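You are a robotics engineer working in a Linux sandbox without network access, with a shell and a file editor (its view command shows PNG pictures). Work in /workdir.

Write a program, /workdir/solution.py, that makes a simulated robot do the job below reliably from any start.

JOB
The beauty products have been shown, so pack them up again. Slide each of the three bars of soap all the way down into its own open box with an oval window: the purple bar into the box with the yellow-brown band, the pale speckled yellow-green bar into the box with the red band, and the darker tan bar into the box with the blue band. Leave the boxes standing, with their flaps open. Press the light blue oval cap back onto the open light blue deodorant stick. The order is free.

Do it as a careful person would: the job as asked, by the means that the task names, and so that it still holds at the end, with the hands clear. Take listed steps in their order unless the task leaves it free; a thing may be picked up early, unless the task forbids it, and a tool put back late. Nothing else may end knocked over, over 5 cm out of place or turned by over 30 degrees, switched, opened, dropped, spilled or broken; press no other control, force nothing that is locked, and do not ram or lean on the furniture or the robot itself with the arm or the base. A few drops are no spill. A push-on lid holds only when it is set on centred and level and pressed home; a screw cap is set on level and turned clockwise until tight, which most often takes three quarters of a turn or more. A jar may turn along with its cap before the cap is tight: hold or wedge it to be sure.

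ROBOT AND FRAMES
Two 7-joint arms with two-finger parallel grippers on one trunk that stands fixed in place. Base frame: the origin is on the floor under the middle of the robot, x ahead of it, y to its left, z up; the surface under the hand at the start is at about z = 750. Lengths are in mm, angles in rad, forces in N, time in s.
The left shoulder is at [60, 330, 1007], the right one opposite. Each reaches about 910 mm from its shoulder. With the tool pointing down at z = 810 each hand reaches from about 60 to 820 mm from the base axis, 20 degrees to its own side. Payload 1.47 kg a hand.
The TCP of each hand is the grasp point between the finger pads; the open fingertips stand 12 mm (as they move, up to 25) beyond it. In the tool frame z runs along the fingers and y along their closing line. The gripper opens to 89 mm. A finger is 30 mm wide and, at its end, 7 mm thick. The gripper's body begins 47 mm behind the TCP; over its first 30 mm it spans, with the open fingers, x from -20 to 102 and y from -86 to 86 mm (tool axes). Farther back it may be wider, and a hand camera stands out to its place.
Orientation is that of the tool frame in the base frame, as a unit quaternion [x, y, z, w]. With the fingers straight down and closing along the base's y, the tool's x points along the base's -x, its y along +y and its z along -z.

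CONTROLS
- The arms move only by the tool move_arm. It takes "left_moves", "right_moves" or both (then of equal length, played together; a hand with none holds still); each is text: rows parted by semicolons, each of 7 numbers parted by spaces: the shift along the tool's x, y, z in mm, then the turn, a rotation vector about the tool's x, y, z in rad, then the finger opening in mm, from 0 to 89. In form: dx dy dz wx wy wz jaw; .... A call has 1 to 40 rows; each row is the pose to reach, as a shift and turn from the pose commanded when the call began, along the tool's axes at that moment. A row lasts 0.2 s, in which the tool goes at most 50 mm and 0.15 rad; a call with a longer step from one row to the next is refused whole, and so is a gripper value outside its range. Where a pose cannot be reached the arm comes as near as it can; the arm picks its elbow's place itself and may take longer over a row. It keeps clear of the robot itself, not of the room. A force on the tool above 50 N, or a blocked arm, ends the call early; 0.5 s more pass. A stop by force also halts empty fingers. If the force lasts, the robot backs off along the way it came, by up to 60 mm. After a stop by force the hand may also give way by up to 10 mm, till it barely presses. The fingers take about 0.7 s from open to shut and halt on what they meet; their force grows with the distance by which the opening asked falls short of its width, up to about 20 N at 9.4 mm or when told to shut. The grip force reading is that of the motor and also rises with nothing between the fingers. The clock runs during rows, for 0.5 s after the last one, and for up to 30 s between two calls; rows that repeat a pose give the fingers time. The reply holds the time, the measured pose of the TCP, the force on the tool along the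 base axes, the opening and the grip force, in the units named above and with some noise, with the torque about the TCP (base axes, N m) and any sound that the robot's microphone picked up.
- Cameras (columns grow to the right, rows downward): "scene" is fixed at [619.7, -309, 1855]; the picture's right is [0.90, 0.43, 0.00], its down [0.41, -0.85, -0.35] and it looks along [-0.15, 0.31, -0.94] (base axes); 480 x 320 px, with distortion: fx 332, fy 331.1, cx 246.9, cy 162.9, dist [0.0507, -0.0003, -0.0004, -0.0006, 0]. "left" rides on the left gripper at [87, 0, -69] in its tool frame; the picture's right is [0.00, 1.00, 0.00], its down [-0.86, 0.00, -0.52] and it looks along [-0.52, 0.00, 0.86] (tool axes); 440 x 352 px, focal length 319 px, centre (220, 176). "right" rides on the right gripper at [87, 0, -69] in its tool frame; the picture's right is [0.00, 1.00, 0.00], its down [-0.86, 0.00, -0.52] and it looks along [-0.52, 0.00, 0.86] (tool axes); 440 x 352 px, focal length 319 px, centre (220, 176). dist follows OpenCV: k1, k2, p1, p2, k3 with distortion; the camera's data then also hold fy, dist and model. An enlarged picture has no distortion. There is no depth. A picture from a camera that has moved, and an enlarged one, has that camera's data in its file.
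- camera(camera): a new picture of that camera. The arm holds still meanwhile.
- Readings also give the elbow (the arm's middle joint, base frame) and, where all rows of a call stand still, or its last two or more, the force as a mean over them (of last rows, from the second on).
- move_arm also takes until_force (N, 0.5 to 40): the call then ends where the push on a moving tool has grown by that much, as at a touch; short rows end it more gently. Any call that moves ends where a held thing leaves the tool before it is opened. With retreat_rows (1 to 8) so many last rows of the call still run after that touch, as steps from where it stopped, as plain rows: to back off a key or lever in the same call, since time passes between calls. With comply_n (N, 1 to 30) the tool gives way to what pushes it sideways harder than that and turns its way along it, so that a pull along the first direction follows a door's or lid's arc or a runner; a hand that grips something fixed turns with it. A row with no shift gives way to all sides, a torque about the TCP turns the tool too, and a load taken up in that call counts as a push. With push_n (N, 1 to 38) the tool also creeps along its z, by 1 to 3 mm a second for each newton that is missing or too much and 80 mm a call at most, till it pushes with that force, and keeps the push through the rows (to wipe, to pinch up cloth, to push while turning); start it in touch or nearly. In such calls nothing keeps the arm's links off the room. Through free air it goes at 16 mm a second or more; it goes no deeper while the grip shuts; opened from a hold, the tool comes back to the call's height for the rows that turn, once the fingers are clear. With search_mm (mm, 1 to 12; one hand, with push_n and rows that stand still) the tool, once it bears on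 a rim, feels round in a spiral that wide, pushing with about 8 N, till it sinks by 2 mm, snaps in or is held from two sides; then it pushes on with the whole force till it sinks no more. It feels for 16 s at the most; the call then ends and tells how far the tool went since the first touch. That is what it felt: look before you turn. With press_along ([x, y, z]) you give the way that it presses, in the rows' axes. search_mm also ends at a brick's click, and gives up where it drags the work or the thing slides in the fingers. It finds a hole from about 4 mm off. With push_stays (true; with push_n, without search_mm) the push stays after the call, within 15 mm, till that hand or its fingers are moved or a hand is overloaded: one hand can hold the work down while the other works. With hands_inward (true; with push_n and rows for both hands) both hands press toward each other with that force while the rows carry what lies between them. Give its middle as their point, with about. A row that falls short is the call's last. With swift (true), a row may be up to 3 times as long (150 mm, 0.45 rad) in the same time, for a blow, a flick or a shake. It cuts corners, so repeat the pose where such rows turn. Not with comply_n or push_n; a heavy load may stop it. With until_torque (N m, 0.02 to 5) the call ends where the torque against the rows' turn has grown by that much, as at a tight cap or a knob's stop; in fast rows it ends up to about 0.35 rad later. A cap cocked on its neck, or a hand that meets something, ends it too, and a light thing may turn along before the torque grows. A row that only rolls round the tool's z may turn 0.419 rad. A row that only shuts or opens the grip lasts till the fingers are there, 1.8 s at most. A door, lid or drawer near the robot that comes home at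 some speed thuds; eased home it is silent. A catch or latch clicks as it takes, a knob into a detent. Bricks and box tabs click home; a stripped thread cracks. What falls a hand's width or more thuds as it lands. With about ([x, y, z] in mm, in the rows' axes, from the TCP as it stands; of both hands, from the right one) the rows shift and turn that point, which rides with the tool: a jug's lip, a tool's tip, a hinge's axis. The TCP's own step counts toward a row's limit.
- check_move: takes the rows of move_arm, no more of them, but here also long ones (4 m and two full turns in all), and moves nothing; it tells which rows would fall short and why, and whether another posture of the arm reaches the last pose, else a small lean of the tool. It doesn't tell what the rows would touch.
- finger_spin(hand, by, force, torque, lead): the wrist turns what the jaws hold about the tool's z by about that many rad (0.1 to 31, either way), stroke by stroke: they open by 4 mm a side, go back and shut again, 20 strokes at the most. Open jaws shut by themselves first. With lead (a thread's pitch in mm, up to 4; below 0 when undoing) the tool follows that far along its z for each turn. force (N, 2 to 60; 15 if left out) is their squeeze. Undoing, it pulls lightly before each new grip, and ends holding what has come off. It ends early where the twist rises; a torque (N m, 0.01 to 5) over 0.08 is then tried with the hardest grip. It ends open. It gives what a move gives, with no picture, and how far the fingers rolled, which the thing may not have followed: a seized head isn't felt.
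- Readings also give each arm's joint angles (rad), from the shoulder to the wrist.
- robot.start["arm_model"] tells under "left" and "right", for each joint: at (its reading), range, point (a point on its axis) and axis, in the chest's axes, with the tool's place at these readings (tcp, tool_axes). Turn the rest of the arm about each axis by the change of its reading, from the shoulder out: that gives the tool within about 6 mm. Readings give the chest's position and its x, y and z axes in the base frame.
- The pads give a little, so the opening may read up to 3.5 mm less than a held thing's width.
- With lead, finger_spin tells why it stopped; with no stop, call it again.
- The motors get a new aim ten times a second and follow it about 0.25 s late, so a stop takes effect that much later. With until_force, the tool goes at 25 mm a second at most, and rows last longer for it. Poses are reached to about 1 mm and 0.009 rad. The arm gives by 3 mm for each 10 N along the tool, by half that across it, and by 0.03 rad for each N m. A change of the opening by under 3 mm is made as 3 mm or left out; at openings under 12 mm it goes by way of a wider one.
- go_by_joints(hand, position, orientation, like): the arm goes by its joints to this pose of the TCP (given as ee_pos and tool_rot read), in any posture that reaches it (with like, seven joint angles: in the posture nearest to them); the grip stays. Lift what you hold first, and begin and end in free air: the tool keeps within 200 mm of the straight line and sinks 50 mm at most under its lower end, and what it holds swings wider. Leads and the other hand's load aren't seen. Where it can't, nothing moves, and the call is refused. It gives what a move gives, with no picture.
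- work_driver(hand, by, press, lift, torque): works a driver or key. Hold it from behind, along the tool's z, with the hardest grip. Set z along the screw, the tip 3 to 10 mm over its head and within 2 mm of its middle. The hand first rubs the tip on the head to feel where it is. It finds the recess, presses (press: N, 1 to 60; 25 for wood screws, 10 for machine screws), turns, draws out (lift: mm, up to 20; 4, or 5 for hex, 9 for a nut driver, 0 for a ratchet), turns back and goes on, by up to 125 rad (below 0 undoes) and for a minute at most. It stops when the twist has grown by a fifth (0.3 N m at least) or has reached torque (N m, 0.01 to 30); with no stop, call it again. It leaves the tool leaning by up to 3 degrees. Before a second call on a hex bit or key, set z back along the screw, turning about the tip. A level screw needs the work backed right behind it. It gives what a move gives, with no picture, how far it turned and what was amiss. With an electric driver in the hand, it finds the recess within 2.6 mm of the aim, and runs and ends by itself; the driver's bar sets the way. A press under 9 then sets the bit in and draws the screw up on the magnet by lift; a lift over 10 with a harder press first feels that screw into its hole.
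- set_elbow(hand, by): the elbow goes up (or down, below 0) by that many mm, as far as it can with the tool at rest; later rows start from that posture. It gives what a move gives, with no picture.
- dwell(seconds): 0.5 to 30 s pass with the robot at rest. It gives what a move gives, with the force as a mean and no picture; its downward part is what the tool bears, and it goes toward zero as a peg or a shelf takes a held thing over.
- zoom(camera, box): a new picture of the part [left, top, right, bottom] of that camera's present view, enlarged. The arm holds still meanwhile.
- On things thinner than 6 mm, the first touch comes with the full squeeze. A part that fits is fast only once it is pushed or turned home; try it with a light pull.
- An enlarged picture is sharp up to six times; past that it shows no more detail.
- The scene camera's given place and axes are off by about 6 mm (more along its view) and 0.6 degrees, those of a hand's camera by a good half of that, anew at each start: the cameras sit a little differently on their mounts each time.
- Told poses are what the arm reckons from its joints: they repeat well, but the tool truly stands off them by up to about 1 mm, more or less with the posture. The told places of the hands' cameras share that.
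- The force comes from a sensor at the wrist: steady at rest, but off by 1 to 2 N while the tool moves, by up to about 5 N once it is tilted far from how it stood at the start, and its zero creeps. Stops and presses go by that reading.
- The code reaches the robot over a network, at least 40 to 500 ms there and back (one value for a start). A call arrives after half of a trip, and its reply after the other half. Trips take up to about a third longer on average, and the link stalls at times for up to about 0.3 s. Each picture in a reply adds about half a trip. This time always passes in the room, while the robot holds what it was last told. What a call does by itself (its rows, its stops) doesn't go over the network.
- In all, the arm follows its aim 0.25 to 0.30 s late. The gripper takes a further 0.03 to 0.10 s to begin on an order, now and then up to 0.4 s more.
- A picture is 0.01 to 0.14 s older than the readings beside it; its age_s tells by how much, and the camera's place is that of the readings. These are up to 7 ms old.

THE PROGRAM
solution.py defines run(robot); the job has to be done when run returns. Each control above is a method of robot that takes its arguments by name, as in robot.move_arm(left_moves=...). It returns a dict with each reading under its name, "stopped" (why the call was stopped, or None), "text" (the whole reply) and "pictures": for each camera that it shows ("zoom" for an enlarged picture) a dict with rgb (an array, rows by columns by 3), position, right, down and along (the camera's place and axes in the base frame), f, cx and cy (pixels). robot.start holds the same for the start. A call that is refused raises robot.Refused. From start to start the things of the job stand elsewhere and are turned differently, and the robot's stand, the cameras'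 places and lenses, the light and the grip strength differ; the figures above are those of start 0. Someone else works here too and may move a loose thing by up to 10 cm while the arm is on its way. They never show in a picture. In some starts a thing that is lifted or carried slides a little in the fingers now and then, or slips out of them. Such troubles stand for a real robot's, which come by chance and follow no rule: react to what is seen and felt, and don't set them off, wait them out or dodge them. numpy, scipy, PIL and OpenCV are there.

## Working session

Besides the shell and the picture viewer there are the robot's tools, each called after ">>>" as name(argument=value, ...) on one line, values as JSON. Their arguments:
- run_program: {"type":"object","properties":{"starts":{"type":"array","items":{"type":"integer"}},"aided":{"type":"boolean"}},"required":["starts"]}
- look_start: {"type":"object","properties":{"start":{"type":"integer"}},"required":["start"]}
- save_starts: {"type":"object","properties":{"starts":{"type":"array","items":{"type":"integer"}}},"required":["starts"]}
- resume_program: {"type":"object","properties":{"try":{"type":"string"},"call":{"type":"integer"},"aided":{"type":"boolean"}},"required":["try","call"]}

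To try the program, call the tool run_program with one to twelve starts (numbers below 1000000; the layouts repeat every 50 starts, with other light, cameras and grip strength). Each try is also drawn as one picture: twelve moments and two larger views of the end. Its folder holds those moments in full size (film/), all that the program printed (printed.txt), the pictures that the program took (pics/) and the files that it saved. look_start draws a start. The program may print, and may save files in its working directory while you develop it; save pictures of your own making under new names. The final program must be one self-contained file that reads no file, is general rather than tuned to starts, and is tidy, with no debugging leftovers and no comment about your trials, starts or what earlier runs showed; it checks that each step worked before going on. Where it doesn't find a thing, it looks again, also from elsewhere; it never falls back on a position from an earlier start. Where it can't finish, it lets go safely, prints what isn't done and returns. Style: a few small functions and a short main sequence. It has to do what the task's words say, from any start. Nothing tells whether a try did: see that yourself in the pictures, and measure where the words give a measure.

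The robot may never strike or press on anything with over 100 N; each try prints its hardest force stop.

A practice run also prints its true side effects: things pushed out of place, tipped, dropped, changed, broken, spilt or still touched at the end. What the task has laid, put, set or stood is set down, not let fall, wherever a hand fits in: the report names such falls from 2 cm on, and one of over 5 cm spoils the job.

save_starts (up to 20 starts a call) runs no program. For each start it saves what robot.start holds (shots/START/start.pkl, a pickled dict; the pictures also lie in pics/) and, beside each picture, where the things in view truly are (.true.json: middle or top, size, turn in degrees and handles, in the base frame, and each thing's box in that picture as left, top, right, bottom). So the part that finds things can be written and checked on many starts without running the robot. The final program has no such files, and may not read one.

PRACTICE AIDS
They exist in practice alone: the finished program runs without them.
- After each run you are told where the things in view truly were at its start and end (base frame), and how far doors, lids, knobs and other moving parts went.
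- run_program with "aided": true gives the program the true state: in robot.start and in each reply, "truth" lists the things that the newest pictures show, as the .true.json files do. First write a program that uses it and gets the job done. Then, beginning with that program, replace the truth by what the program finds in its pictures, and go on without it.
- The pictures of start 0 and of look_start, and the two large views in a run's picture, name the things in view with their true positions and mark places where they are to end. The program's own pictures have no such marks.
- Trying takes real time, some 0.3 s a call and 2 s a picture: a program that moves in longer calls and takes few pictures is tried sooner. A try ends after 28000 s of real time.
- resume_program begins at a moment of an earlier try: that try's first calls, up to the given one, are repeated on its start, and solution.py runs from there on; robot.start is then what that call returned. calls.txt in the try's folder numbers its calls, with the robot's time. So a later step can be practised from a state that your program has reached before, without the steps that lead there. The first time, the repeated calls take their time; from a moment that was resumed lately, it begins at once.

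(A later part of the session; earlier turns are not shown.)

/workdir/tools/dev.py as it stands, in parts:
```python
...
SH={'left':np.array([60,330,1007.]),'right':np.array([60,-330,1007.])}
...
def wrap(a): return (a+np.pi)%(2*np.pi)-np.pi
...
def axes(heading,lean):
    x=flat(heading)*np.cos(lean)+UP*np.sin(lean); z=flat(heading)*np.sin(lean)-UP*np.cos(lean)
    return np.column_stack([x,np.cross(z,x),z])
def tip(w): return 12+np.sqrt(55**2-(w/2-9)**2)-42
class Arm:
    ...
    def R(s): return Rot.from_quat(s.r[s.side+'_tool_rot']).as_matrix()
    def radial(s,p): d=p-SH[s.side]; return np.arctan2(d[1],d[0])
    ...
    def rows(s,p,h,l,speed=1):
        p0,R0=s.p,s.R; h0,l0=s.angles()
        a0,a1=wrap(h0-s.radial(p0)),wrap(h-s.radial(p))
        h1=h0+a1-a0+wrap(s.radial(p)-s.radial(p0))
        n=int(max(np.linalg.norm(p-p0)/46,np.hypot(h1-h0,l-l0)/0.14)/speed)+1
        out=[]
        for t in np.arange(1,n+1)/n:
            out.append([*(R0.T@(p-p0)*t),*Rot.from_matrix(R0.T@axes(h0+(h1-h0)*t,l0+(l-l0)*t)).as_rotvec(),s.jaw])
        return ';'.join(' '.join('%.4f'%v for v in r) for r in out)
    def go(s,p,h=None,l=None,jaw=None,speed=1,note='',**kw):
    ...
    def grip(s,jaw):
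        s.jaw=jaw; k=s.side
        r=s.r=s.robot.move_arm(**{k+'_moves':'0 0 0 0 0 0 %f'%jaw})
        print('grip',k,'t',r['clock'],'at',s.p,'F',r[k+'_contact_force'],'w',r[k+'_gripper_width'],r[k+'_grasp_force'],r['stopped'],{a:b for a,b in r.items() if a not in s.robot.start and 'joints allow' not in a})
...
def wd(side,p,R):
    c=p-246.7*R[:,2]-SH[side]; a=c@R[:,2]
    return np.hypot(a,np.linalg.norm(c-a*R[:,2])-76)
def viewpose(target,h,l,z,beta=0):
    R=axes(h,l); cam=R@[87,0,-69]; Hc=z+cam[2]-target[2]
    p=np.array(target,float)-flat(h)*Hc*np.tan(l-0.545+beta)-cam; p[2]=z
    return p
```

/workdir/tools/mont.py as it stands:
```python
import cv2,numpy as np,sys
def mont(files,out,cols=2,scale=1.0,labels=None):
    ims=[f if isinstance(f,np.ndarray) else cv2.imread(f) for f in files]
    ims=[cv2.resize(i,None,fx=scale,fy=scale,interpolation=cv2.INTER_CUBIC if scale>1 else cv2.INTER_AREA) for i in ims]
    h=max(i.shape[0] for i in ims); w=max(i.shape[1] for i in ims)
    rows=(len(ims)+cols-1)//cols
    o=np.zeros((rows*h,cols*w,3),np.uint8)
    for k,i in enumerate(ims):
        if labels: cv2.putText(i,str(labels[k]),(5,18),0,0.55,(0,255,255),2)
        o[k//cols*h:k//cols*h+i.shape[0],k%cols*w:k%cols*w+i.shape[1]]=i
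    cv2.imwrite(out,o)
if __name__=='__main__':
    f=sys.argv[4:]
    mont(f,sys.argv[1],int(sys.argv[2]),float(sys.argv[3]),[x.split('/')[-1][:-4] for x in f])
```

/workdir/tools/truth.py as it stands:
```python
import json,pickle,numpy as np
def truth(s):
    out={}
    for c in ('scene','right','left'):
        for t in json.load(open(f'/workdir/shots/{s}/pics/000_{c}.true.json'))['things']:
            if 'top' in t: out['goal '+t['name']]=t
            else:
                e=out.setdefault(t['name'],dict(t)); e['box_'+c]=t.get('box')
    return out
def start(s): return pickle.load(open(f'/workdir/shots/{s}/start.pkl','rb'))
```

>>> run_program(starts=[134,118,143,148,108,141], aided=true)

```text
start 134: the program ran to its end; ended at 57 s after 48 calls; force stops 0; side effects: none; picture: runs/008_start134/film.png
truly, at the start (base frame, mm): lavender soap middle [829.0, 356.0, 778.0], turned 144.0 degrees; lavender soap box top [627.0, 351.0, 752.0], turned -70.0 degrees; mint soap middle [920.0, 531.0, 778.0], turned 157.0 degrees; mint soap box top [773.0, 644.0, 752.0], turned -69.0 degrees; oatmeal soap middle [810.0, 82.0, 778.0], turned 81.0 degrees; oatmeal soap box top [575.0, 250.0, 752.0], turned 143.0 degrees; deodorant stick middle [228.0, 245.0, 802.0], turned 150.0 degrees; foundation cap middle [463.0, 111.0, 820.0], turned 99.0 degrees; lipstick cap middle [418.0, 14.0, 797.0], turned 93.0 degrees; primer tube middle [462.0, 69.0, 804.0], turned -79.0 degrees; cleansing balm jar lid middle [428.0, -78.0, 787.0], turned 77.0 degrees; lipstick middle [418.0, 14.0, 781.0], turned 93.0 degrees; body butter jar lid middle [583.0, 90.0, 808.0], turned 104.0 degrees; foundation bottle middle [463.0, 111.0, 788.0], turned 99.0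 degrees; face sponge box flap middle [515.0, 597.0, 854.0], turned to -0.0 degrees (shut 0.0, open 160.0); cleansing balm jar middle [428.0, -78.0, 772.0], turned 77.0 degrees
truly, at the end (base frame, mm): lavender soap middle [829.0, 356.0, 778.0], turned 144.0 degrees; lavender soap box top [627.0, 351.0, 752.0], turned -70.0 degrees; mint soap middle [920.0, 531.0, 778.0], turned 157.0 degrees; mint soap box top [773.0, 644.0, 752.0], turned -69.0 degrees; oatmeal soap middle [810.0, 82.0, 778.0], turned 81.0 degrees; oatmeal soap box top [575.0, 250.0, 752.0], turned 143.0 degrees; deodorant stick middle [228.0, 245.0, 802.0], turned 150.0 degrees; mirror head middle [465.0, -420.0, 950.0], turned to 0.0 degrees (shut 0.0, open 35.0); face sponge box flap middle [515.0, 597.0, 854.0], turned to -0.0 degrees (shut 0.0, open 160.0); face oil box flap middle [422.0, 229.0, 844.0], turned to -0.0 degrees (shut 0.0, open 160.0); makeup mirror middle [465.0, -420.0, 850.0], turned 110.0 degrees; mirror light button middle [503.0, -406.0, 770.0], slid to -0.0 (shut 0.0, open 2.0); lavender soap box flap middle [656.0, 362.0, 823.0], turned to 160.0 degrees (shut 0.0, open 160.0); face sponge box middle [518.0, 598.0, 809.0], turned 100.0 degrees; face sponge middle [443.0, 533.0, 765.0]; oatmeal soap box flap middle [556.0, 225.0, 823.0], turned to 160.0 degrees (shut 0.0, open 160.0)
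truly, parts that move: face sponge box flap turns from 0 (shut) to 160 (open) degrees: -0 at the start, -0 to -0 on the way, -0 at the end; mirror head turns from 0 (shut) to 35 (open) degrees: 0 at the start, 0 to 0 on the way, 0 at the end; face oil box flap turns from 0 (shut) to 160 (open) degrees: -0 at the start, -0 to -0 on the way, -0 at the end; lavender soap box flap turns from 0 (shut) to 160 (open) degrees: 160 at the start, 160 to 160 on the way, 160 at the end; oatmeal soap box flap turns from 0 (shut) to 160 (open) degrees: 160 at the start, 160 to 160 on the way, 160 at the end; mirror light button slides from 0 (shut) to 2 (open) mm: -0 at the start, -0 to -0 on the way, -0 at the end; mint soap box flap turns from 0 (shut) to 160 (open) degrees: 160 at the start, 160 to 160 on the way, 160 at the end; yellow cage lid turns from 0 (shut) to 105 (open) degrees: -0 at the start, -0 to -0 on the way, -0 at the end

start 118: the program ran to its end; ended at 48 s after 57 calls; force stops 0; side effects: none; picture: runs/008_start118/film.png
truly, at the start (base frame, mm): lavender soap middle [411.0, -132.0, 778.0], turned -120.0 degrees; lavender soap box top [539.0, -46.0, 752.0], turned -93.0 degrees; mint soap middle [336.0, -21.0, 778.0], turned 133.0 degrees; mint soap box top [885.0, -41.0, 752.0], turned -41.0 degrees; oatmeal soap middle [409.0, 337.0, 778.0], turned -62.0 degrees; oatmeal soap box top [486.0, 104.0, 752.0], turned -158.0 degrees; deodorant stick middle [781.0, 39.0, 802.0], turned -62.0 degrees; lavender soap box flap middle [570.0, -48.0, 823.0], turned to 160.0 degrees (shut 0.0, open 160.0); oatmeal soap box flap middle [498.0, 75.0, 823.0], turned to 160.0 degrees (shut 0.0, open 160.0); lavender soap box middle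 [539.0, -46.0, 783.0], turned -93.0 degrees; oatmeal soap box middle [486.0, 104.0, 783.0], turned -158.0 degrees; deodorant cap middle [570.0, 240.0, 767.0], turned -90.0 degrees; perfume vial middle [621.0, -207.0, 758.0], turned -93.0 degrees; perfume sample box flap middle [623.0, -261.0, 759.0], turned to 0.0 degrees (shut 0.0, open 160.0); yellow cage hook middle [606.0, -394.0, 813.0], turned to -0.0 degrees (shut 0.0, open 80.0); yellow cage lid middle [645.0, -398.0, 835.0], turned to -0.0 degrees (shut 0.0, open 105.0)
truly, at the end (base frame, mm): lavender soap middle [411.0, -132.0, 778.0], turned -120.0 degrees; lavender soap box top [539.0, -46.0, 752.0], turned -93.0 degrees; mint soap middle [336.0, -21.0, 778.0], turned 133.0 degrees; mint soap box top [885.0, -41.0, 752.0], turned -41.0 degrees; oatmeal soap middle [409.0, 337.0, 778.0], turned -62.0 degrees; oatmeal soap box top [486.0, 104.0, 752.0], turned -158.0 degrees; deodorant stick middle [781.0, 39.0, 802.0], turned -62.0 degrees; yellow cage lid middle [645.0, -398.0, 835.0], turned to -0.0 degrees (shut 0.0, open 105.0); black cage lid middle [675.0, -500.0, 844.0], turned to -0.0 degrees (shut 0.0, open 105.0); silk hydrangea bunch middle [782.0, -469.0, 876.0], turned -90.0 degrees; eye cream sample middle [631.0, -416.0, 771.0], turned -102.0 degrees; hand cream sample middle [653.0, -400.0, 781.0], turned -82.0 degrees; yellow wire cage middle [645.0, -398.0, 782.0], turned -92.0 degrees
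truly, parts that move: lavender soap box flap turns from 0 (shut) to 160 (open) degrees: 160 at the start, 160 to 160 on the way, 160 at the end; oatmeal soap box flap turns from 0 (shut) to 160 (open) degrees: 160 at the start, 160 to 160 on the way, 160 at the end; perfume sample box flap turns from 0 (shut) to 160 (open) degrees: 0 at the start, 0 to 0 on the way, 0 at the end; yellow cage hook turns from 0 (shut) to 80 (open) degrees: -0 at the start, -0 to -0 on the way, -0 at the end; yellow cage lid turns from 0 (shut) to 105 (open) degrees: -0 at the start, -0 to -0 on the way, -0 at the end; black cage lid turns from 0 (shut) to 105 (open) degrees: -0 at the start, -0 to -0 on the way, -0 at the end; black cage hook turns from 0 (shut) to 80 (open) degrees: -0 at the start, -0 to -0 on the way, -0 at the end; face oil box flap turns from 0 (shut) to 160 (open) degrees: -0 at the start, -0 to -0 on the way, -0 at the end
short deodorant stick [ 1. -2.  4.] 380.9, 1274.0]
left joints allow a turn about the tool's z of: [2.443, -4.189]
chest position: [-0.3, -0.1, 1007.0]
chest axes: [[1.0, 0.0002, 0.0001], [-0.0002, 1.0, 0.0002], [-0.0001, -0.0002, 1.0]]

start 143: the program ran to its end; ended at 58 s after 55 calls; force stops 0; side effects: none; picture: runs/008_start143/film.png
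truly, at the start (base frame, mm): lavender soap middle [335.0, 108.0, 778.0], turned 38.0 degrees; lavender soap box top [379.0, 12.0, 752.0], turned 174.0 degrees; mint soap middle [244.0, -70.0, 778.0], turned -88.0 degrees; oatmeal soap middle [240.0, 213.0, 778.0], turned -51.0 degrees; oatmeal soap box top [641.0, 110.0, 752.0], turned 14.0 degrees; deodorant stick middle [939.0, 351.0, 802.0], turned 98.0 degrees; lavender soap box flap middle [376.0, -19.0, 823.0], turned to 160.0 degrees (shut 0.0, open 160.0); face sponge box flap middle [685.0, -97.0, 854.0], turned to -0.0 degrees (shut 0.0, open 160.0); mint soap box flap middle [461.0, 208.0, 823.0], turned to 160.0 degrees (shut 0.0, open 160.0); deodorant cap middle [470.0, 340.0, 767.0], turned -90.0 degrees; lavender soap box middle [379.0, 12.0, 783.0], turned 174.0 degrees; perfume vial middle [521.0, -107.0, 758.0], turned -93.0 degrees; oatmeal soap box flap middle [633.0, 140.0, 823.0], turned to 160.0 degrees (shut 0.0, open 160.0); body butter jar lid middle [617.0, 410.0, 808.0], turned -76.0 degrees; perfume cap middle [565.0, -109.0, 758.0], turned -93.0 degrees; citrus perfume spray head middle [568.0, -109.0, 758.0], slid to -0.0 (shut 0.0, open 2.0)
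truly, at the end (base frame, mm): lavender soap middle [335.0, 108.0, 778.0], turned 38.0 degrees; lavender soap box top [379.0, 12.0, 752.0], turned 174.0 degrees; mint soap middle [244.0, -70.0, 778.0], turned -88.0 degrees; oatmeal soap middle [240.0, 213.0, 778.0], turned -51.0 degrees; oatmeal soap box top [641.0, 110.0, 752.0], turned 14.0 degrees; deodorant stick middle [939.0, 351.0, 802.0], turned 98.0 degrees; silk hydrangea bunch middle [682.0, -369.0, 876.0], turned -90.0 degrees; black cage lid middle [575.0, -400.0, 844.0], turned to -0.0 degrees (shut 0.0, open 105.0); yellow cage lid middle [545.0, -298.0, 835.0], turned to -0.0 degrees (shut 0.0, open 105.0); body butter jar lid middle [617.0, 410.0, 808.0], turned -76.0 degrees; deodorant cap middle [470.0, 340.0, 767.0], turned -90.0 degrees; mint soap box flap middle [461.0, 208.0, 823.0], turned to 160.0 degrees (shut 0.0, open 160.0); black wire cage middle [577.0, -398.0, 788.0], turned -70.0 degrees; eye cream sample middle [531.0, -316.0, 771.0], turned -102.0 degrees; hand cream sample middle [553.0, -300.0, 781.0], turned -82.0 degrees; body butter jar middle [617.0, 410.0, 780.0], turned -76.0 degrees
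truly, parts that move: lavender soap box flap turns from 0 (shut) to 160 (open) degrees: 160 at the start, 160 to 160 on the way, 160 at the end; face sponge box flap turns from 0 (shut) to 160 (open) degrees: -0 at the start, -0 to -0 on the way, -0 at the end; mint soap box flap turns from 0 (shut) to 160 (open) degrees: 160 at the start, 160 to 160 on the way, 160 at the end; oatmeal soap box flap turns from 0 (shut) to 160 (open) degrees: 160 at the start, 160 to 160 on the way, 160 at the end; citrus perfume spray head slides from 0 (shut) to 2 (open) mm: -0 at the start, -0 to -0 on the way, -0 at the end; black cage lid turns from 0 (shut) to 105 (open) degrees: -0 at the start, -0 to -0 on the way, -0 at the end; yellow cage lid turns from 0 (shut) to 105 (open) degrees: -0 at the start, -0 to -0 on the way, -0 at the end; face oil box flap turns from 0 (shut) to 160 (open) degrees: -0 at the start, -0 to -0 on the way, -0 at the end
short oatmeal soap box [ 0.  4. -1.] 
right_elbow: [-40.0, -265.0, 1279.9]
left joints allow a turn about the tool's z of: [2.618, -4.014]
chest position: [0.1, 0.0, 1007.0]
chest axes: [[1.0, 0.0, 0.0], [0.0, 1.0, 0.0], [0.0, 0.0, 1.0]]

start 148: the program ran to its end; ended at 53 s after 59 calls; force stops 0; side effects: none; picture: runs/008_start148/film.png
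truly, at the start (base frame, mm): lavender soap middle [385.0, -156.0, 778.0], turned -84.0 degrees; lavender soap box top [636.0, 224.0, 752.0], turned 74.0 degrees; mint soap middle [524.0, -107.0, 778.0], turned 96.0 degrees; mint soap box top [562.0, 91.0, 752.0], turned 0.0 degrees; oatmeal soap middle [326.0, 282.0, 778.0], turned -104.0 degrees; oatmeal soap box top [657.0, -27.0, 752.0], turned 89.0 degrees; deodorant stick middle [800.0, 113.0, 802.0], turned -169.0 degrees; lavender soap box flap middle [606.0, 233.0, 823.0], turned to 160.0 degrees (shut 0.0, open 160.0); deodorant cap middle [570.0, 240.0, 767.0], turned -90.0 degrees; mint soap box flap middle [562.0, 122.0, 823.0], turned to 160.0 degrees (shut 0.0, open 160.0); oatmeal soap box flap middle [626.0, -27.0, 823.0], turned to 160.0 degrees (shut 0.0, open 160.0); lavender soap box middle [636.0, 224.0, 783.0], turned 74.0 degrees; mint soap box middle [562.0, 91.0, 783.0], turned 0.0 degrees; body butter jar lid middle [717.0, 310.0, 808.0], turned -76.0 degrees; perfume vial middle [621.0, -207.0, 758.0], turned -93.0 degrees; oatmeal soap box middle [657.0, -27.0, 783.0], turned 89.0 degrees
truly, at the end (base frame, mm): lavender soap middle [385.0, -156.0, 778.0], turned -84.0 degrees; lavender soap box top [636.0, 224.0, 752.0], turned 74.0 degrees; mint soap middle [524.0, -107.0, 778.0], turned 96.0 degrees; mint soap box top [562.0, 91.0, 752.0], turned 0.0 degrees; oatmeal soap middle [326.0, 282.0, 778.0], turned -104.0 degrees; oatmeal soap box top [657.0, -27.0, 752.0], turned 89.0 degrees; deodorant stick middle [800.0, 113.0, 802.0], turned -169.0 degrees; yellow cage lid middle [645.0, -398.0, 835.0], turned to -0.0 degrees (shut 0.0, open 105.0); black cage lid middle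 [675.0, -500.0, 844.0], turned to -0.0 degrees (shut 0.0, open 105.0); silk hydrangea bunch middle [783.0, -468.0, 876.0], turned -90.0 degrees; lavender soap box flap middle [606.0, 233.0, 823.0], turned to 160.0 degrees (shut 0.0, open 160.0); eye cream sample middle [631.0, -416.0, 771.0], turned -102.0 degrees; hand cream sample middle [653.0, -400.0, 781.0], turned -82.0 degrees; yellow wire cage middle [646.0, -398.0, 782.0], turned -92.0 degrees; lip cream sample middle [640.0, -378.0, 768.0], turned -122.0 degrees
truly, parts that move: lavender soap box flap turns from 0 (shut) to 160 (open) degrees: 160 at the start, 160 to 160 on the way, 160 at the end; mint soap box flap turns from 0 (shut) to 160 (open) degrees: 160 at the start, 160 to 160 on the way, 160 at the end; oatmeal soap box flap turns from 0 (shut) to 160 (open) degrees: 160 at the start, 160 to 160 on the way, 160 at the end; yellow cage lid turns from 0 (shut) to 105 (open) degrees: -0 at the start, -0 to -0 on the way, -0 at the end; yellow cage hook turns from 0 (shut) to 80 (open) degrees: -0 at the start, -0 to -0 on the way, -0 at the end; black cage lid turns from 0 (shut) to 105 (open) degrees: -0 at the start, -0 to -0 on the way, -0 at the end; black cage hook turns from 0 (shut) to 80 (open) degrees: -0 at the start, -0 to -0 on the way, -0 at the end; face oil box flap turns from 0 (shut) to 160 (open) degrees: -0 at the start, -0 to -0 on the way, -0 at the end
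short lavender soap box [ 1. -0.  5.] right_elbow: [-55.9, -320.9, 1281.1]
left joints allow a turn about the tool's z of: [4.712, -1.745]
chest position: [-0.0, 0.0, 1007.0]
chest axes: [[1.0, 0.0, 0.0], [0.0, 1.0, 0.0], [0.0, 0.0, 1.0]]

start 108: the program ran to its end; ended at 41 s after 68 calls; force stops 0; side effects: none; picture: runs/008_start108/film.png
truly, at the start (base frame, mm): lavender soap middle [265.0, 71.0, 778.0], turned 58.0 degrees; lavender soap box top [430.0, -117.0, 752.0], turned 152.0 degrees; mint soap middle [303.0, -14.0, 778.0], turned 22.0 degrees; mint soap box top [701.0, -62.0, 752.0], turned 47.0 degrees; oatmeal soap middle [283.0, 258.0, 778.0], turned -57.0 degrees; oatmeal soap box top [572.0, 276.0, 752.0], turned 99.0 degrees; deodorant stick middle [740.0, 140.0, 802.0], turned 14.0 degrees; oatmeal soap box flap middle [541.0, 271.0, 823.0], turned to 160.0 degrees (shut 0.0, open 160.0); deodorant cap middle [520.0, 240.0, 767.0], turned -90.0 degrees; lavender soap box flap middle [416.0, -144.0, 823.0], turned to 160.0 degrees (shut 0.0, open 160.0); oatmeal soap box middle [572.0, 276.0, 783.0], turned 99.0 degrees; body butter jar lid middle [667.0, 310.0, 808.0], turned -76.0 degrees; lavender soap box middle [430.0, -117.0, 783.0], turned 152.0 degrees; body butter jar middle [667.0, 310.0, 780.0], turned -76.0 degrees; mint soap box flap middle [678.0, -41.0, 823.0], turned to 160.0 degrees (shut 0.0, open 160.0); perfume vial middle [571.0, -207.0, 758.0], turned -93.0 degrees
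truly, at the end (base frame, mm): lavender soap middle [265.0, 71.0, 778.0], turned 58.0 degrees; lavender soap box top [430.0, -117.0, 752.0], turned 152.0 degrees; mint soap middle [303.0, -14.0, 778.0], turned 22.0 degrees; mint soap box top [701.0, -62.0, 752.0], turned 47.0 degrees; oatmeal soap middle [283.0, 258.0, 778.0], turned -57.0 degrees; deodorant stick middle [740.0, 140.0, 802.0], turned 14.0 degrees; face sponge box flap middle [735.0, -197.0, 854.0], turned to -0.0 degrees (shut 0.0, open 160.0); mint soap box flap middle [678.0, -41.0, 823.0], turned to 160.0 degrees (shut 0.0, open 160.0); face sponge box middle [732.0, -198.0, 809.0], turned -80.0 degrees; perfume cap middle [615.0, -209.0, 758.0], turned -93.0 degrees; citrus perfume spray head middle [618.0, -209.0, 758.0], slid to -0.0 (shut 0.0, open 2.0); perfume vial middle [571.0, -207.0, 758.0], turned -93.0 degrees; mint soap box middle [701.0, -62.0, 783.0], turned 47.0 degrees; perfume sample box middle [613.0, -263.0, 759.0], turned 87.0 degrees; perfume sample box flap middle [573.0, -261.0, 759.0], turned to 0.0 degrees (shut 0.0, open 160.0); lavender soap box flap middle [416.0, -144.0, 823.0], turned to 160.0 degrees (shut 0.0, open 160.0)
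truly, parts that move: oatmeal soap box flap turns from 0 (shut) to 160 (open) degrees: 160 at the start, 160 to 160 on the way, 160 at the end; lavender soap box flap turns from 0 (shut) to 160 (open) degrees: 160 at the start, 160 to 160 on the way, 160 at the end; mint soap box flap turns from 0 (shut) to 160 (open) degrees: 160 at the start, 160 to 160 on the way, 160 at the end; yellow cage lid turns from 0 (shut) to 105 (open) degrees: -0 at the start, -0 to -0 on the way, -0 at the end; perfume sample box flap turns from 0 (shut) to 160 (open) degrees: 0 at the start, 0 to 0 on the way, 0 at the end; yellow cage hook turns from 0 (shut) to 80 (open) degrees: -0 at the start, -0 to -0 on the way, -0 at the end; citrus perfume spray head slides from 0 (shut) to 2 (open) mm: -0 at the start, -0 to -0 on the way, -0 at the end; face sponge box flap turns from 0 (shut) to 160 (open) degrees: -0 at the start, -0 to -0 on the way, -0 at the end
short lavender soap [184. 337. 160.] 43]
right_elbow: [9.0, -356.0, 1299.0]
left joints allow a turn about the tool's z of: [0.0, -6.283]
chest position: [-0.1, 0.0, 1006.7]
chest axes: [[1.0, 0.0, 0.0], [0.0, 1.0, 0.0], [0.0, 0.0, 1.0]]
short lavender soap [165. 316. 160.] 43]
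right_elbow: [9.0, -356.0, 1299.0]
left joints allow a turn about the tool's z of: [0.0, -6.283]
chest position: [-0.1, 0.0, 1006.7]
chest axes: [[1.0, 0.0, 0.0], [0.0, 1.0, 0.0], [0.0, 0.0, 1.0]]
short oatmeal soap [136. 150. 160.] 43]
right_elbow: [9.0, -356.0, 1299.0]
left joints allow a turn about the tool's z of: [0.0, -6.283]
chest position: [-0.1, 0.0, 1006.7]
chest axes: [[1.0, 0.0, 0.0], [0.0, 1.0, 0.0], [0.0, 0.0, 1.0]]
short oatmeal soap [138. 118. 160.] 43]
right_elbow: [9.0, -356.0, 1299.0]
left joints allow a turn about the tool's z of: [0.0, -6.283]
chest position: [-0.1, 0.0, 1006.7]
chest axes: [[1.0, 0.0, 0.0], [0.0, 1.0, 0.0], [0.0, 0.0, 1.0]]
short oatmeal soap box [-165.  104.  160.] 43]
right_elbow: [9.0, -356.0, 1299.0]
left joints allow a turn about the tool's z of: [0.0, -6.283]
chest position: [-0.1, 0.0, 1006.7]
chest axes: [[1.0, 0.0, 0.0], [0.0, 1.0, 0.0], [0.0, 0.0, 1.0]]
short oatmeal soap box [-140.  124.  160.] 43]
right_elbow: [9.0, -356.0, 1299.0]
left joints allow a turn about the tool's z of: [0.0, -6.283]
chest position: [-0.1, 0.0, 1006.7]
chest axes: [[1.0, 0.0, 0.0], [0.0, 1.0, 0.0], [0.0, 0.0, 1.0]]
short deodorant stick [-301.  227.  140.] 43]
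right_elbow: [9.0, -356.0, 1299.0]
left joints allow a turn about the tool's z of: [0.0, -6.283]
chest position: [-0.1, 0.0, 1006.7]
chest axes: [[1.0, 0.0, 0.0], [0.0, 1.0, 0.0], [0.0, 0.0, 1.0]]
short deodorant stick [-305.  245.  140.] 43]
right_elbow: [9.0, -356.0, 1299.0]
left joints allow a turn about the tool's z of: [0.0, -6.283]
chest position: [-0.1, 0.0, 1006.7]
chest axes: [[1.0, 0.0, 0.0], [0.0, 1.0, 0.0], [0.0, 0.0, 1.0]]
short deodorant cap [-86. 172. 160.] 43]
right_elbow: [9.0, -356.0, 1299.0]
left joints allow a turn about the tool's z of: [0.0, -6.283]
chest position: [-0.1, 0.0, 1006.7]
chest axes: [[1.0, 0.0, 0.0], [0.0, 1.0, 0.0], [0.0, 0.0, 1.0]]
short deodorant cap [-91. 144. 160.] 43]
right_elbow: [9.0, -356.0, 1299.0]
left joints allow a turn about the tool's z of: [0.0, -6.283]
chest position: [-0.1, 0.0, 1006.7]
chest axes: [[1.0, 0.0, 0.0], [0.0, 1.0, 0.0], [0.0, 0.0, 1.0]]

start 141: the program ran to its end; ended at 52 s after 57 calls; force stops 0; side effects: none; picture: runs/008_start141/film.png
truly, at the start (base frame, mm): lavender soap middle [419.0, -68.0, 778.0], turned -31.0 degrees; lavender soap box top [462.0, -134.0, 752.0], turned 9.0 degrees; mint soap middle [306.0, -63.0, 778.0], turned -54.0 degrees; mint soap box top [480.0, 61.0, 752.0], turned 39.0 degrees; oatmeal soap middle [356.0, 41.0, 778.0], turned 27.0 degrees; oatmeal soap box top [624.0, -35.0, 752.0], turned 31.0 degrees; deodorant stick middle [775.0, 32.0, 802.0], turned 78.0 degrees; mint soap box flap middle [460.0, 85.0, 823.0], turned to 160.0 degrees (shut 0.0, open 160.0); lavender soap box flap middle [457.0, -103.0, 823.0], turned to 160.0 degrees (shut 0.0, open 160.0); deodorant cap middle [470.0, 190.0, 767.0], turned -90.0 degrees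; mint soap box middle [480.0, 61.0, 783.0], turned 39.0 degrees; lavender soap box middle [462.0, -134.0, 783.0], turned 9.0 degrees; body butter jar lid middle [617.0, 260.0, 808.0], turned -76.0 degrees; oatmeal soap box flap middle [608.0, -8.0, 823.0], turned to 160.0 degrees (shut 0.0, open 160.0); body butter jar middle [617.0, 260.0, 780.0], turned -76.0 degrees; perfume vial middle [521.0, -257.0, 758.0], turned -93.0 degrees
truly, at the end (base frame, mm): lavender soap middle [419.0, -68.0, 778.0], turned -31.0 degrees; lavender soap box top [462.0, -134.0, 752.0], turned 9.0 degrees; mint soap middle [306.0, -63.0, 778.0], turned -54.0 degrees; mint soap box top [480.0, 61.0, 752.0], turned 39.0 degrees; oatmeal soap middle [356.0, 41.0, 778.0], turned 27.0 degrees; oatmeal soap box top [624.0, -35.0, 752.0], turned 31.0 degrees; deodorant stick middle [775.0, 32.0, 802.0], turned 78.0 degrees; silk hydrangea bunch middle [683.0, -518.0, 876.0], turned -90.0 degrees; yellow cage lid middle [545.0, -448.0, 835.0], turned to -0.0 degrees (shut 0.0, open 105.0); black cage lid middle [575.0, -550.0, 844.0], turned to -0.0 degrees (shut 0.0, open 105.0); hand cream sample middle [553.0, -450.0, 781.0], turned -82.0 degrees; yellow wire cage middle [546.0, -448.0, 782.0], turned -92.0 degrees; eye cream sample middle [531.0, -466.0, 771.0], turned -102.0 degrees; lip cream sample middle [540.0, -428.0, 768.0], turned -122.0 degrees; perfume vial middle [524.0, -370.0, 758.0], turned -95.0 degrees; black wire cage middle [577.0, -548.0, 788.0], turned -70.0 degrees
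truly, parts that move: mint soap box flap turns from 0 (shut) to 160 (open) degrees: 160 at the start, 160 to 160 on the way, 160 at the end; lavender soap box flap turns from 0 (shut) to 160 (open) degrees: 160 at the start, 160 to 160 on the way, 160 at the end; oatmeal soap box flap turns from 0 (shut) to 160 (open) degrees: 160 at the start, 160 to 160 on the way, 160 at the end; yellow cage lid turns from 0 (shut) to 105 (open) degrees: -0 at the start, -0 to -0 on the way, -0 at the end; black cage lid turns from 0 (shut) to 105 (open) degrees: -0 at the start, -0 to -0 on the way, -0 at the end; yellow cage hook turns from 0 (shut) to 80 (open) degrees: -0 at the start, -0 to -0 on the way, -0 at the end; black cage hook turns from 0 (shut) to 80 (open) degrees: -0 at the start, -0 to -0 on the way, -0 at the end; face oil box flap turns from 0 (shut) to 160 (open) degrees: -0 at the start, -0 to -0 on the way, -0 at the end
```

```bash
cd /workdir; ls runs | tail -6
```

```text
008_start108
008_start118
008_start134
008_start141
008_start143
008_start148
```

```bash
cd /workdir
python3 - <<'E'
import sys; sys.path.insert(0,'tools')
from truth import *; from dev import *
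np.set_printoptions(precision=2,suppress=True,linewidth=150)
for side,sg in (('left',1),('right',-1)):
    o=[]
    for s in range(50):
        S=start(s); q=S[side+'_joint angles']; p=np.array(S[side+'_ee_pos']); d=p-SH[side]; R=Rot.from_quat(S[side+'_tool_rot']).as_matrix()
        rel=wrap(np.arctan2(R[0,1],-R[1,1])-np.arctan2(d[1],d[0])); o.append((q[6],rel))
        if abs(sg*q[6]-rel)>0.4: print(side,s,q,p,round(rel,2))
    o=np.array(o); print(side,o.min(0),o.max(0))
import glob,pickle
from mont import mont
ims=[]
for f in sorted(glob.glob('runs/008*/survey.pkl'))[1:]:
    for L in pickle.load(open(f,'rb'))['looks']:
        if L['zoom'] and 'deod' in L['name']: ims.append(L['zoom']['rgb'][...,::-1].copy())
mont(ims,'view/a.png',4,1.0)
E
```

```text
left 6 [1.447, -0.794, -0.777, 2.103, -0.527, 1.651, -2.344] [ 390.3  248.5 1087.4] -2.9
left 14 [-1.45, 0.513, 1.819, 2.037, -0.52, 1.281, -2.574] [505.8 261.8 989.3] -2.99
left 45 [1.485, -0.641, -0.824, 2.028, -0.454, 1.58, -2.374] [ 410.5  213.9 1089.3] -2.82
left 48 [1.401, -0.869, -0.754, 2.169, -0.555, 1.669, -2.344] [ 377.9  267.3 1077.2] -2.94
left [-2.9  -3.03] [2.93 2.95]
right 3 [1.332, -0.702, -0.724, 2.08, -0.442, 1.616, -2.433] [ 392.1 -245.9 1096.7] 2.9
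right 31 [-1.229, -0.634, 0.916, 2.068, 0.49, 1.503, 2.688] [ 445.  -329.3 1060.4] 3.14
right 42 [1.065, -0.654, -0.702, 2.196, -0.407, 1.484, -2.63] [ 402.9 -294.3 1058.5] 3.04
right [-2.69  2.26] [2.69 3.14]
```

View /workdir/view/a.png

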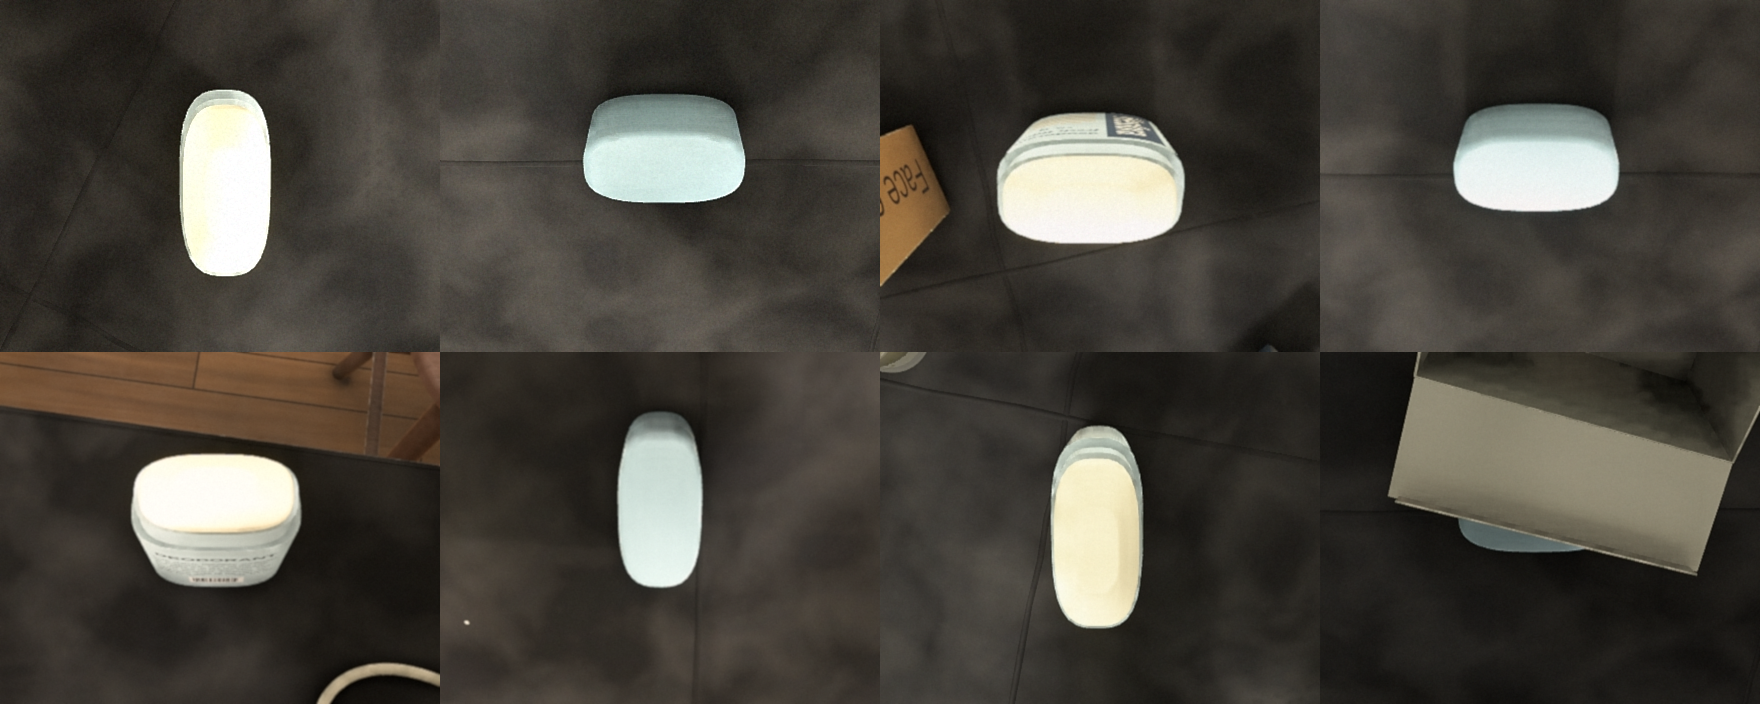

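```bash
cd /workdir; python3 - <<'E'
s=open('tools/dev.py').read()
s=s.replace("a0,a1=wrap(h0-s.radial(p0)),wrap(h-s.radial(p))","q=s.r[s.side+'_joint angles'][6]*np.sign(SH[s.side][1]); a0,a1=q+wrap(h0-s.radial(p0)-q),wrap(h-s.radial(p))")
open('tools/dev.py','w').write(s)
E
cat > solution.py <<'E'
import sys; sys.path.insert(0,'/workdir/tools')
from dev import *
import dev; dev.print=lambda *a,**k:None
D=np.radians
def run(robot):
    L,R=Arm(robot,'left'),Arm(robot,'right')
    out={'grip':[],'looks':[]}
    s=robot.start['pictures']['scene']
    def shot(half):
        d=R.p-110*R.R[:,2]-s['position']; u=s['f']*d@s['right']/(d@s['along'])+s['cx']; v=s['f']*d@s['down']/(d@s['along'])+s['cy']
        z=robot.zoom(camera='scene',box=[int(u-half*1.5),int(v-half),int(u+half*1.5),int(v+half)])
        out['grip'].append(dict(p=R.p,R=R.R,w=R.jaw,view=z['pictures']['zoom']))
    L.go([380,450,1100],D(20),D(20)); R.r=L.r
    R.go([560,-20,1050],D(30),D(20)); R.go([680,-20,1000],D(25),D(90)); print(R.r['right_joint angles'])
    for w in (89,40):
        R.grip(w); shot(50)
    R.r=robot.move_arm(right_moves=';'.join('0 0 0 0 0 %f 40'%(k*np.pi/8) for k in range(1,5))); shot(50); shot(90)
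    R.r=robot.move_arm(right_moves=';'.join('0 0 0 0 0 %f 40'%(-k*np.pi/8) for k in range(1,5)))
    R.go([450,-300,1100],D(0),D(20)); L.r=R.r
    for n,c,hs in (('deodorant stick',[593,184,825],(-9,-99)),('deodorant cap',[520,190,770],(0,-90)),('oatmeal soap box',[440,99,805],(-27,-117))):
        for h in hs:
            for l in (D(70),D(5)):
                p=viewpose(c,D(h),l,915)
                if np.hypot(*(p-SH['left'])[:2])<330: continue
                L.go(p,D(h),l)
                z=robot.camera(camera='left'); zz=robot.zoom(camera='left',box=[110,88,330,264])
                out['looks'].append(dict(name=n,side='left',p=L.p,R=L.R,view=z['pictures']['left'],zoom=zz['pictures']['zoom'],truth=z['truth']))
                print(n,h,round(l,2),np.round(L.p-p),L.r['left_joint angles'])
    pickle.dump(out,open('shape.pkl','wb'))
E
```

```text
(no output)
```

>>> run_program(starts=[32], aided=true)

```text
start 32: the program ran to its end; ended at 56 s after 42 calls; force stops 0; side effects: none; picture: runs/009_start32/film.png
truly, at the start (base frame, mm): lavender soap middle [350.0, -257.0, 778.0], turned 104.0 degrees; lavender soap box top [542.0, -53.0, 752.0], turned -91.0 degrees; mint soap middle [418.0, -430.0, 778.0], turned 28.0 degrees; mint soap box top [758.0, 25.0, 752.0], turned 135.0 degrees; oatmeal soap middle [376.0, -71.0, 778.0], turned -97.0 degrees; oatmeal soap box top [440.0, 99.0, 752.0], turned -27.0 degrees; deodorant stick middle [593.0, 184.0, 802.0], turned 81.0 degrees; oatmeal soap box flap middle [454.0, 127.0, 823.0], turned to 160.0 degrees (shut 0.0, open 160.0); lavender soap box flap middle [573.0, -54.0, 823.0], turned to 160.0 degrees (shut 0.0, open 160.0); lavender soap box middle [542.0, -53.0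, 783.0], turned -91.0 degrees; oatmeal soap box middle [440.0, 99.0, 783.0], turned -27.0 degrees; perfume vial middle [571.0, -257.0, 758.0], turned -93.0 degrees; perfume sample box flap middle [573.0, -311.0, 759.0], turned to 0.0 degrees (shut 0.0, open 160.0); perfume cap middle [615.0, -259.0, 758.0], turned -93.0 degrees; citrus perfume spray head middle [618.0, -259.0, 758.0], slid to -0.0 (shut 0.0, open 2.0); deodorant cap middle [520.0, 190.0, 767.0], turned -90.0 degrees
truly, at the end (base frame, mm): lavender soap middle [350.0, -257.0, 778.0], turned 104.0 degrees; lavender soap box top [542.0, -53.0, 752.0], turned -91.0 degrees; mint soap middle [418.0, -430.0, 778.0], turned 28.0 degrees; mint soap box top [758.0, 25.0, 752.0], turned 135.0 degrees; oatmeal soap middle [376.0, -71.0, 778.0], turned -97.0 degrees; oatmeal soap box top [440.0, 99.0, 752.0], turned -27.0 degrees; deodorant stick middle [593.0, 184.0, 802.0], turned 81.0 degrees; oatmeal soap box flap middle [454.0, 127.0, 823.0], turned to 160.0 degrees (shut 0.0, open 160.0); oatmeal soap box middle [440.0, 99.0, 783.0], turned -27.0 degrees; deodorant cap middle [520.0, 190.0, 767.0], turned -90.0 degrees; lavender soap box flap middle [573.0, -54.0, 823.0], turned to 160.0 degrees (shut 0.0, open 160.0); lavender soap box middle [542.0, -53.0, 783.0], turned -91.0 degrees; body butter jar lid middle [667.0, 260.0, 808.0], turned -76.0 degrees; body butter jar middle [667.0, 260.0, 780.0], turned -76.0 degrees; mint soap box flap middle [736.0, 3.0, 823.0], turned to 160.0 degrees (shut 0.0, open 160.0); yellow cage lid middle [595.0, -448.0, 835.0], turned to -0.0 degrees (shut 0.0, open 105.0)
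truly, parts that move: oatmeal soap box flap turns from 0 (shut) to 160 (open) degrees: 160 at the start, 160 to 160 on the way, 160 at the end; lavender soap box flap turns from 0 (shut) to 160 (open) degrees: 160 at the start, 160 to 160 on the way, 160 at the end; perfume sample box flap turns from 0 (shut) to 160 (open) degrees: 0 at the start, 0 to 0 on the way, 0 at the end; citrus perfume spray head slides from 0 (shut) to 2 (open) mm: -0 at the start, -0 to -0 on the way, -0 at the end; face sponge box flap turns from 0 (shut) to 160 (open) degrees: -0 at the start, -0 to -0 on the way, -0 at the end; mint soap box flap turns from 0 (shut) to 160 (open) degrees: 160 at the start, 160 to 160 on the way, 160 at the end; face oil box flap turns from 0 (shut) to 160 (open) degrees: -0 at the start, -0 to -0 on the way, -0 at the end; yellow cage lid turns from 0 (shut) to 105 (open) degrees: -0 at the start, -0 to -0 on the way, -0 at the end
[0.372, 0.698, 0.147, 1.997, 0.056, -1.124, -0.113]
deodorant stick -9 1.22 [ 0.  1. -2.] [0.291, 0.286, 0.204, 2.943, 0.344, -1.318, -0.031]
deodorant stick -9 0.09 [ 0. -0.  1.] [-0.529, 0.401, 0.904, 1.866, -0.407, 0.969, 0.387]
deodorant stick -99 1.22 [-0. -0. -1.] [-1.157, 1.449, 1.433, 1.489, -0.195, 1.379, -1.642]
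deodorant stick -99 0.09 [ 0. -0.  0.] [-0.761, 0.73, 1.274, 1.752, -0.654, 1.192, -1.049]
deodorant cap 0 0.09 [-0. -0.  0.] [-0.744, 0.262, 1.093, 2.056, -0.332, 0.911, 0.522]
deodorant cap -90 1.22 [ 0.  1. -0.] [-0.901, 0.511, 0.44, 1.901, 0.819, 1.529, -2.395]
deodorant cap -90 0.09 [ 1. -1. -0.] [-0.316, 0.134, 0.658, 2.077, -0.003, 0.929, -1.23]
oatmeal soap box -27 0.09 [-1.  0. -0.] [-0.185, -0.065, 0.723, 2.278, 0.054, 0.822, 0.035]
oatmeal soap box -117 1.22 [ 0. -1.  1.] [-0.267, 0.564, 0.086, 1.737, 0.822, 1.756, -2.482]
oatmeal soap box -117 0.09 [1. 1. 1.] [0.211, -0.017, 0.319, 2.217, 0.115, 0.946, -1.573]
```

```bash
cd /workdir; python3 - <<'E'
import sys; sys.path.insert(0,'tools')
import pickle,glob,cv2,numpy as np
from mont import mont
d=pickle.load(open(glob.glob('runs/009*/shape.pkl')[0],'rb'))
ims=[]
for k,g in enumerate(d['grip']):
    v=g['view']; ax=1 if k<2 else 0; S=2.0 if k<3 else 1.2
    z,y=np.meshgrid(np.arange(0,640)/S-(280 if k<3 else 480),np.arange(0,440)/S-220/S)
    P=g['p']+z[...,None]*g['R'][:,2]+y[...,None]*g['R'][:,ax]-v['position']
    u=v['f']*(P@v['right'])/(P@v['along'])+v['cx']; w=v['f']*(P@v['down'])/(P@v['along'])+v['cy']
    im=cv2.remap((255*(v['rgb'][...,::-1]/255.)**0.6).astype(np.uint8),u.astype('f'),w.astype('f'),cv2.INTER_CUBIC)
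    for a in range(-480,41,40):
        x=int((a-z[0,0])*S); cv2.line(im,(x,0),(x,440),(0,160,0),1); cv2.putText(im,str(a),(x+2,12),0,0.4,(0,255,255))
    for a in range(-160,161,20 if k<3 else 40):
        x=int(220+a*S); cv2.line(im,(0,x),(640,x),(0,160,0),1); cv2.putText(im,str(a),(2,x),0,0.4,(0,255,255))
    ims.append(im)
mont(ims,'view/a.png',2,1.0)
mont([L['zoom']['rgb'][...,::-1].copy() for L in d['looks']],'view/b.png',4,0.9)
E
```

```text
(no output)
```

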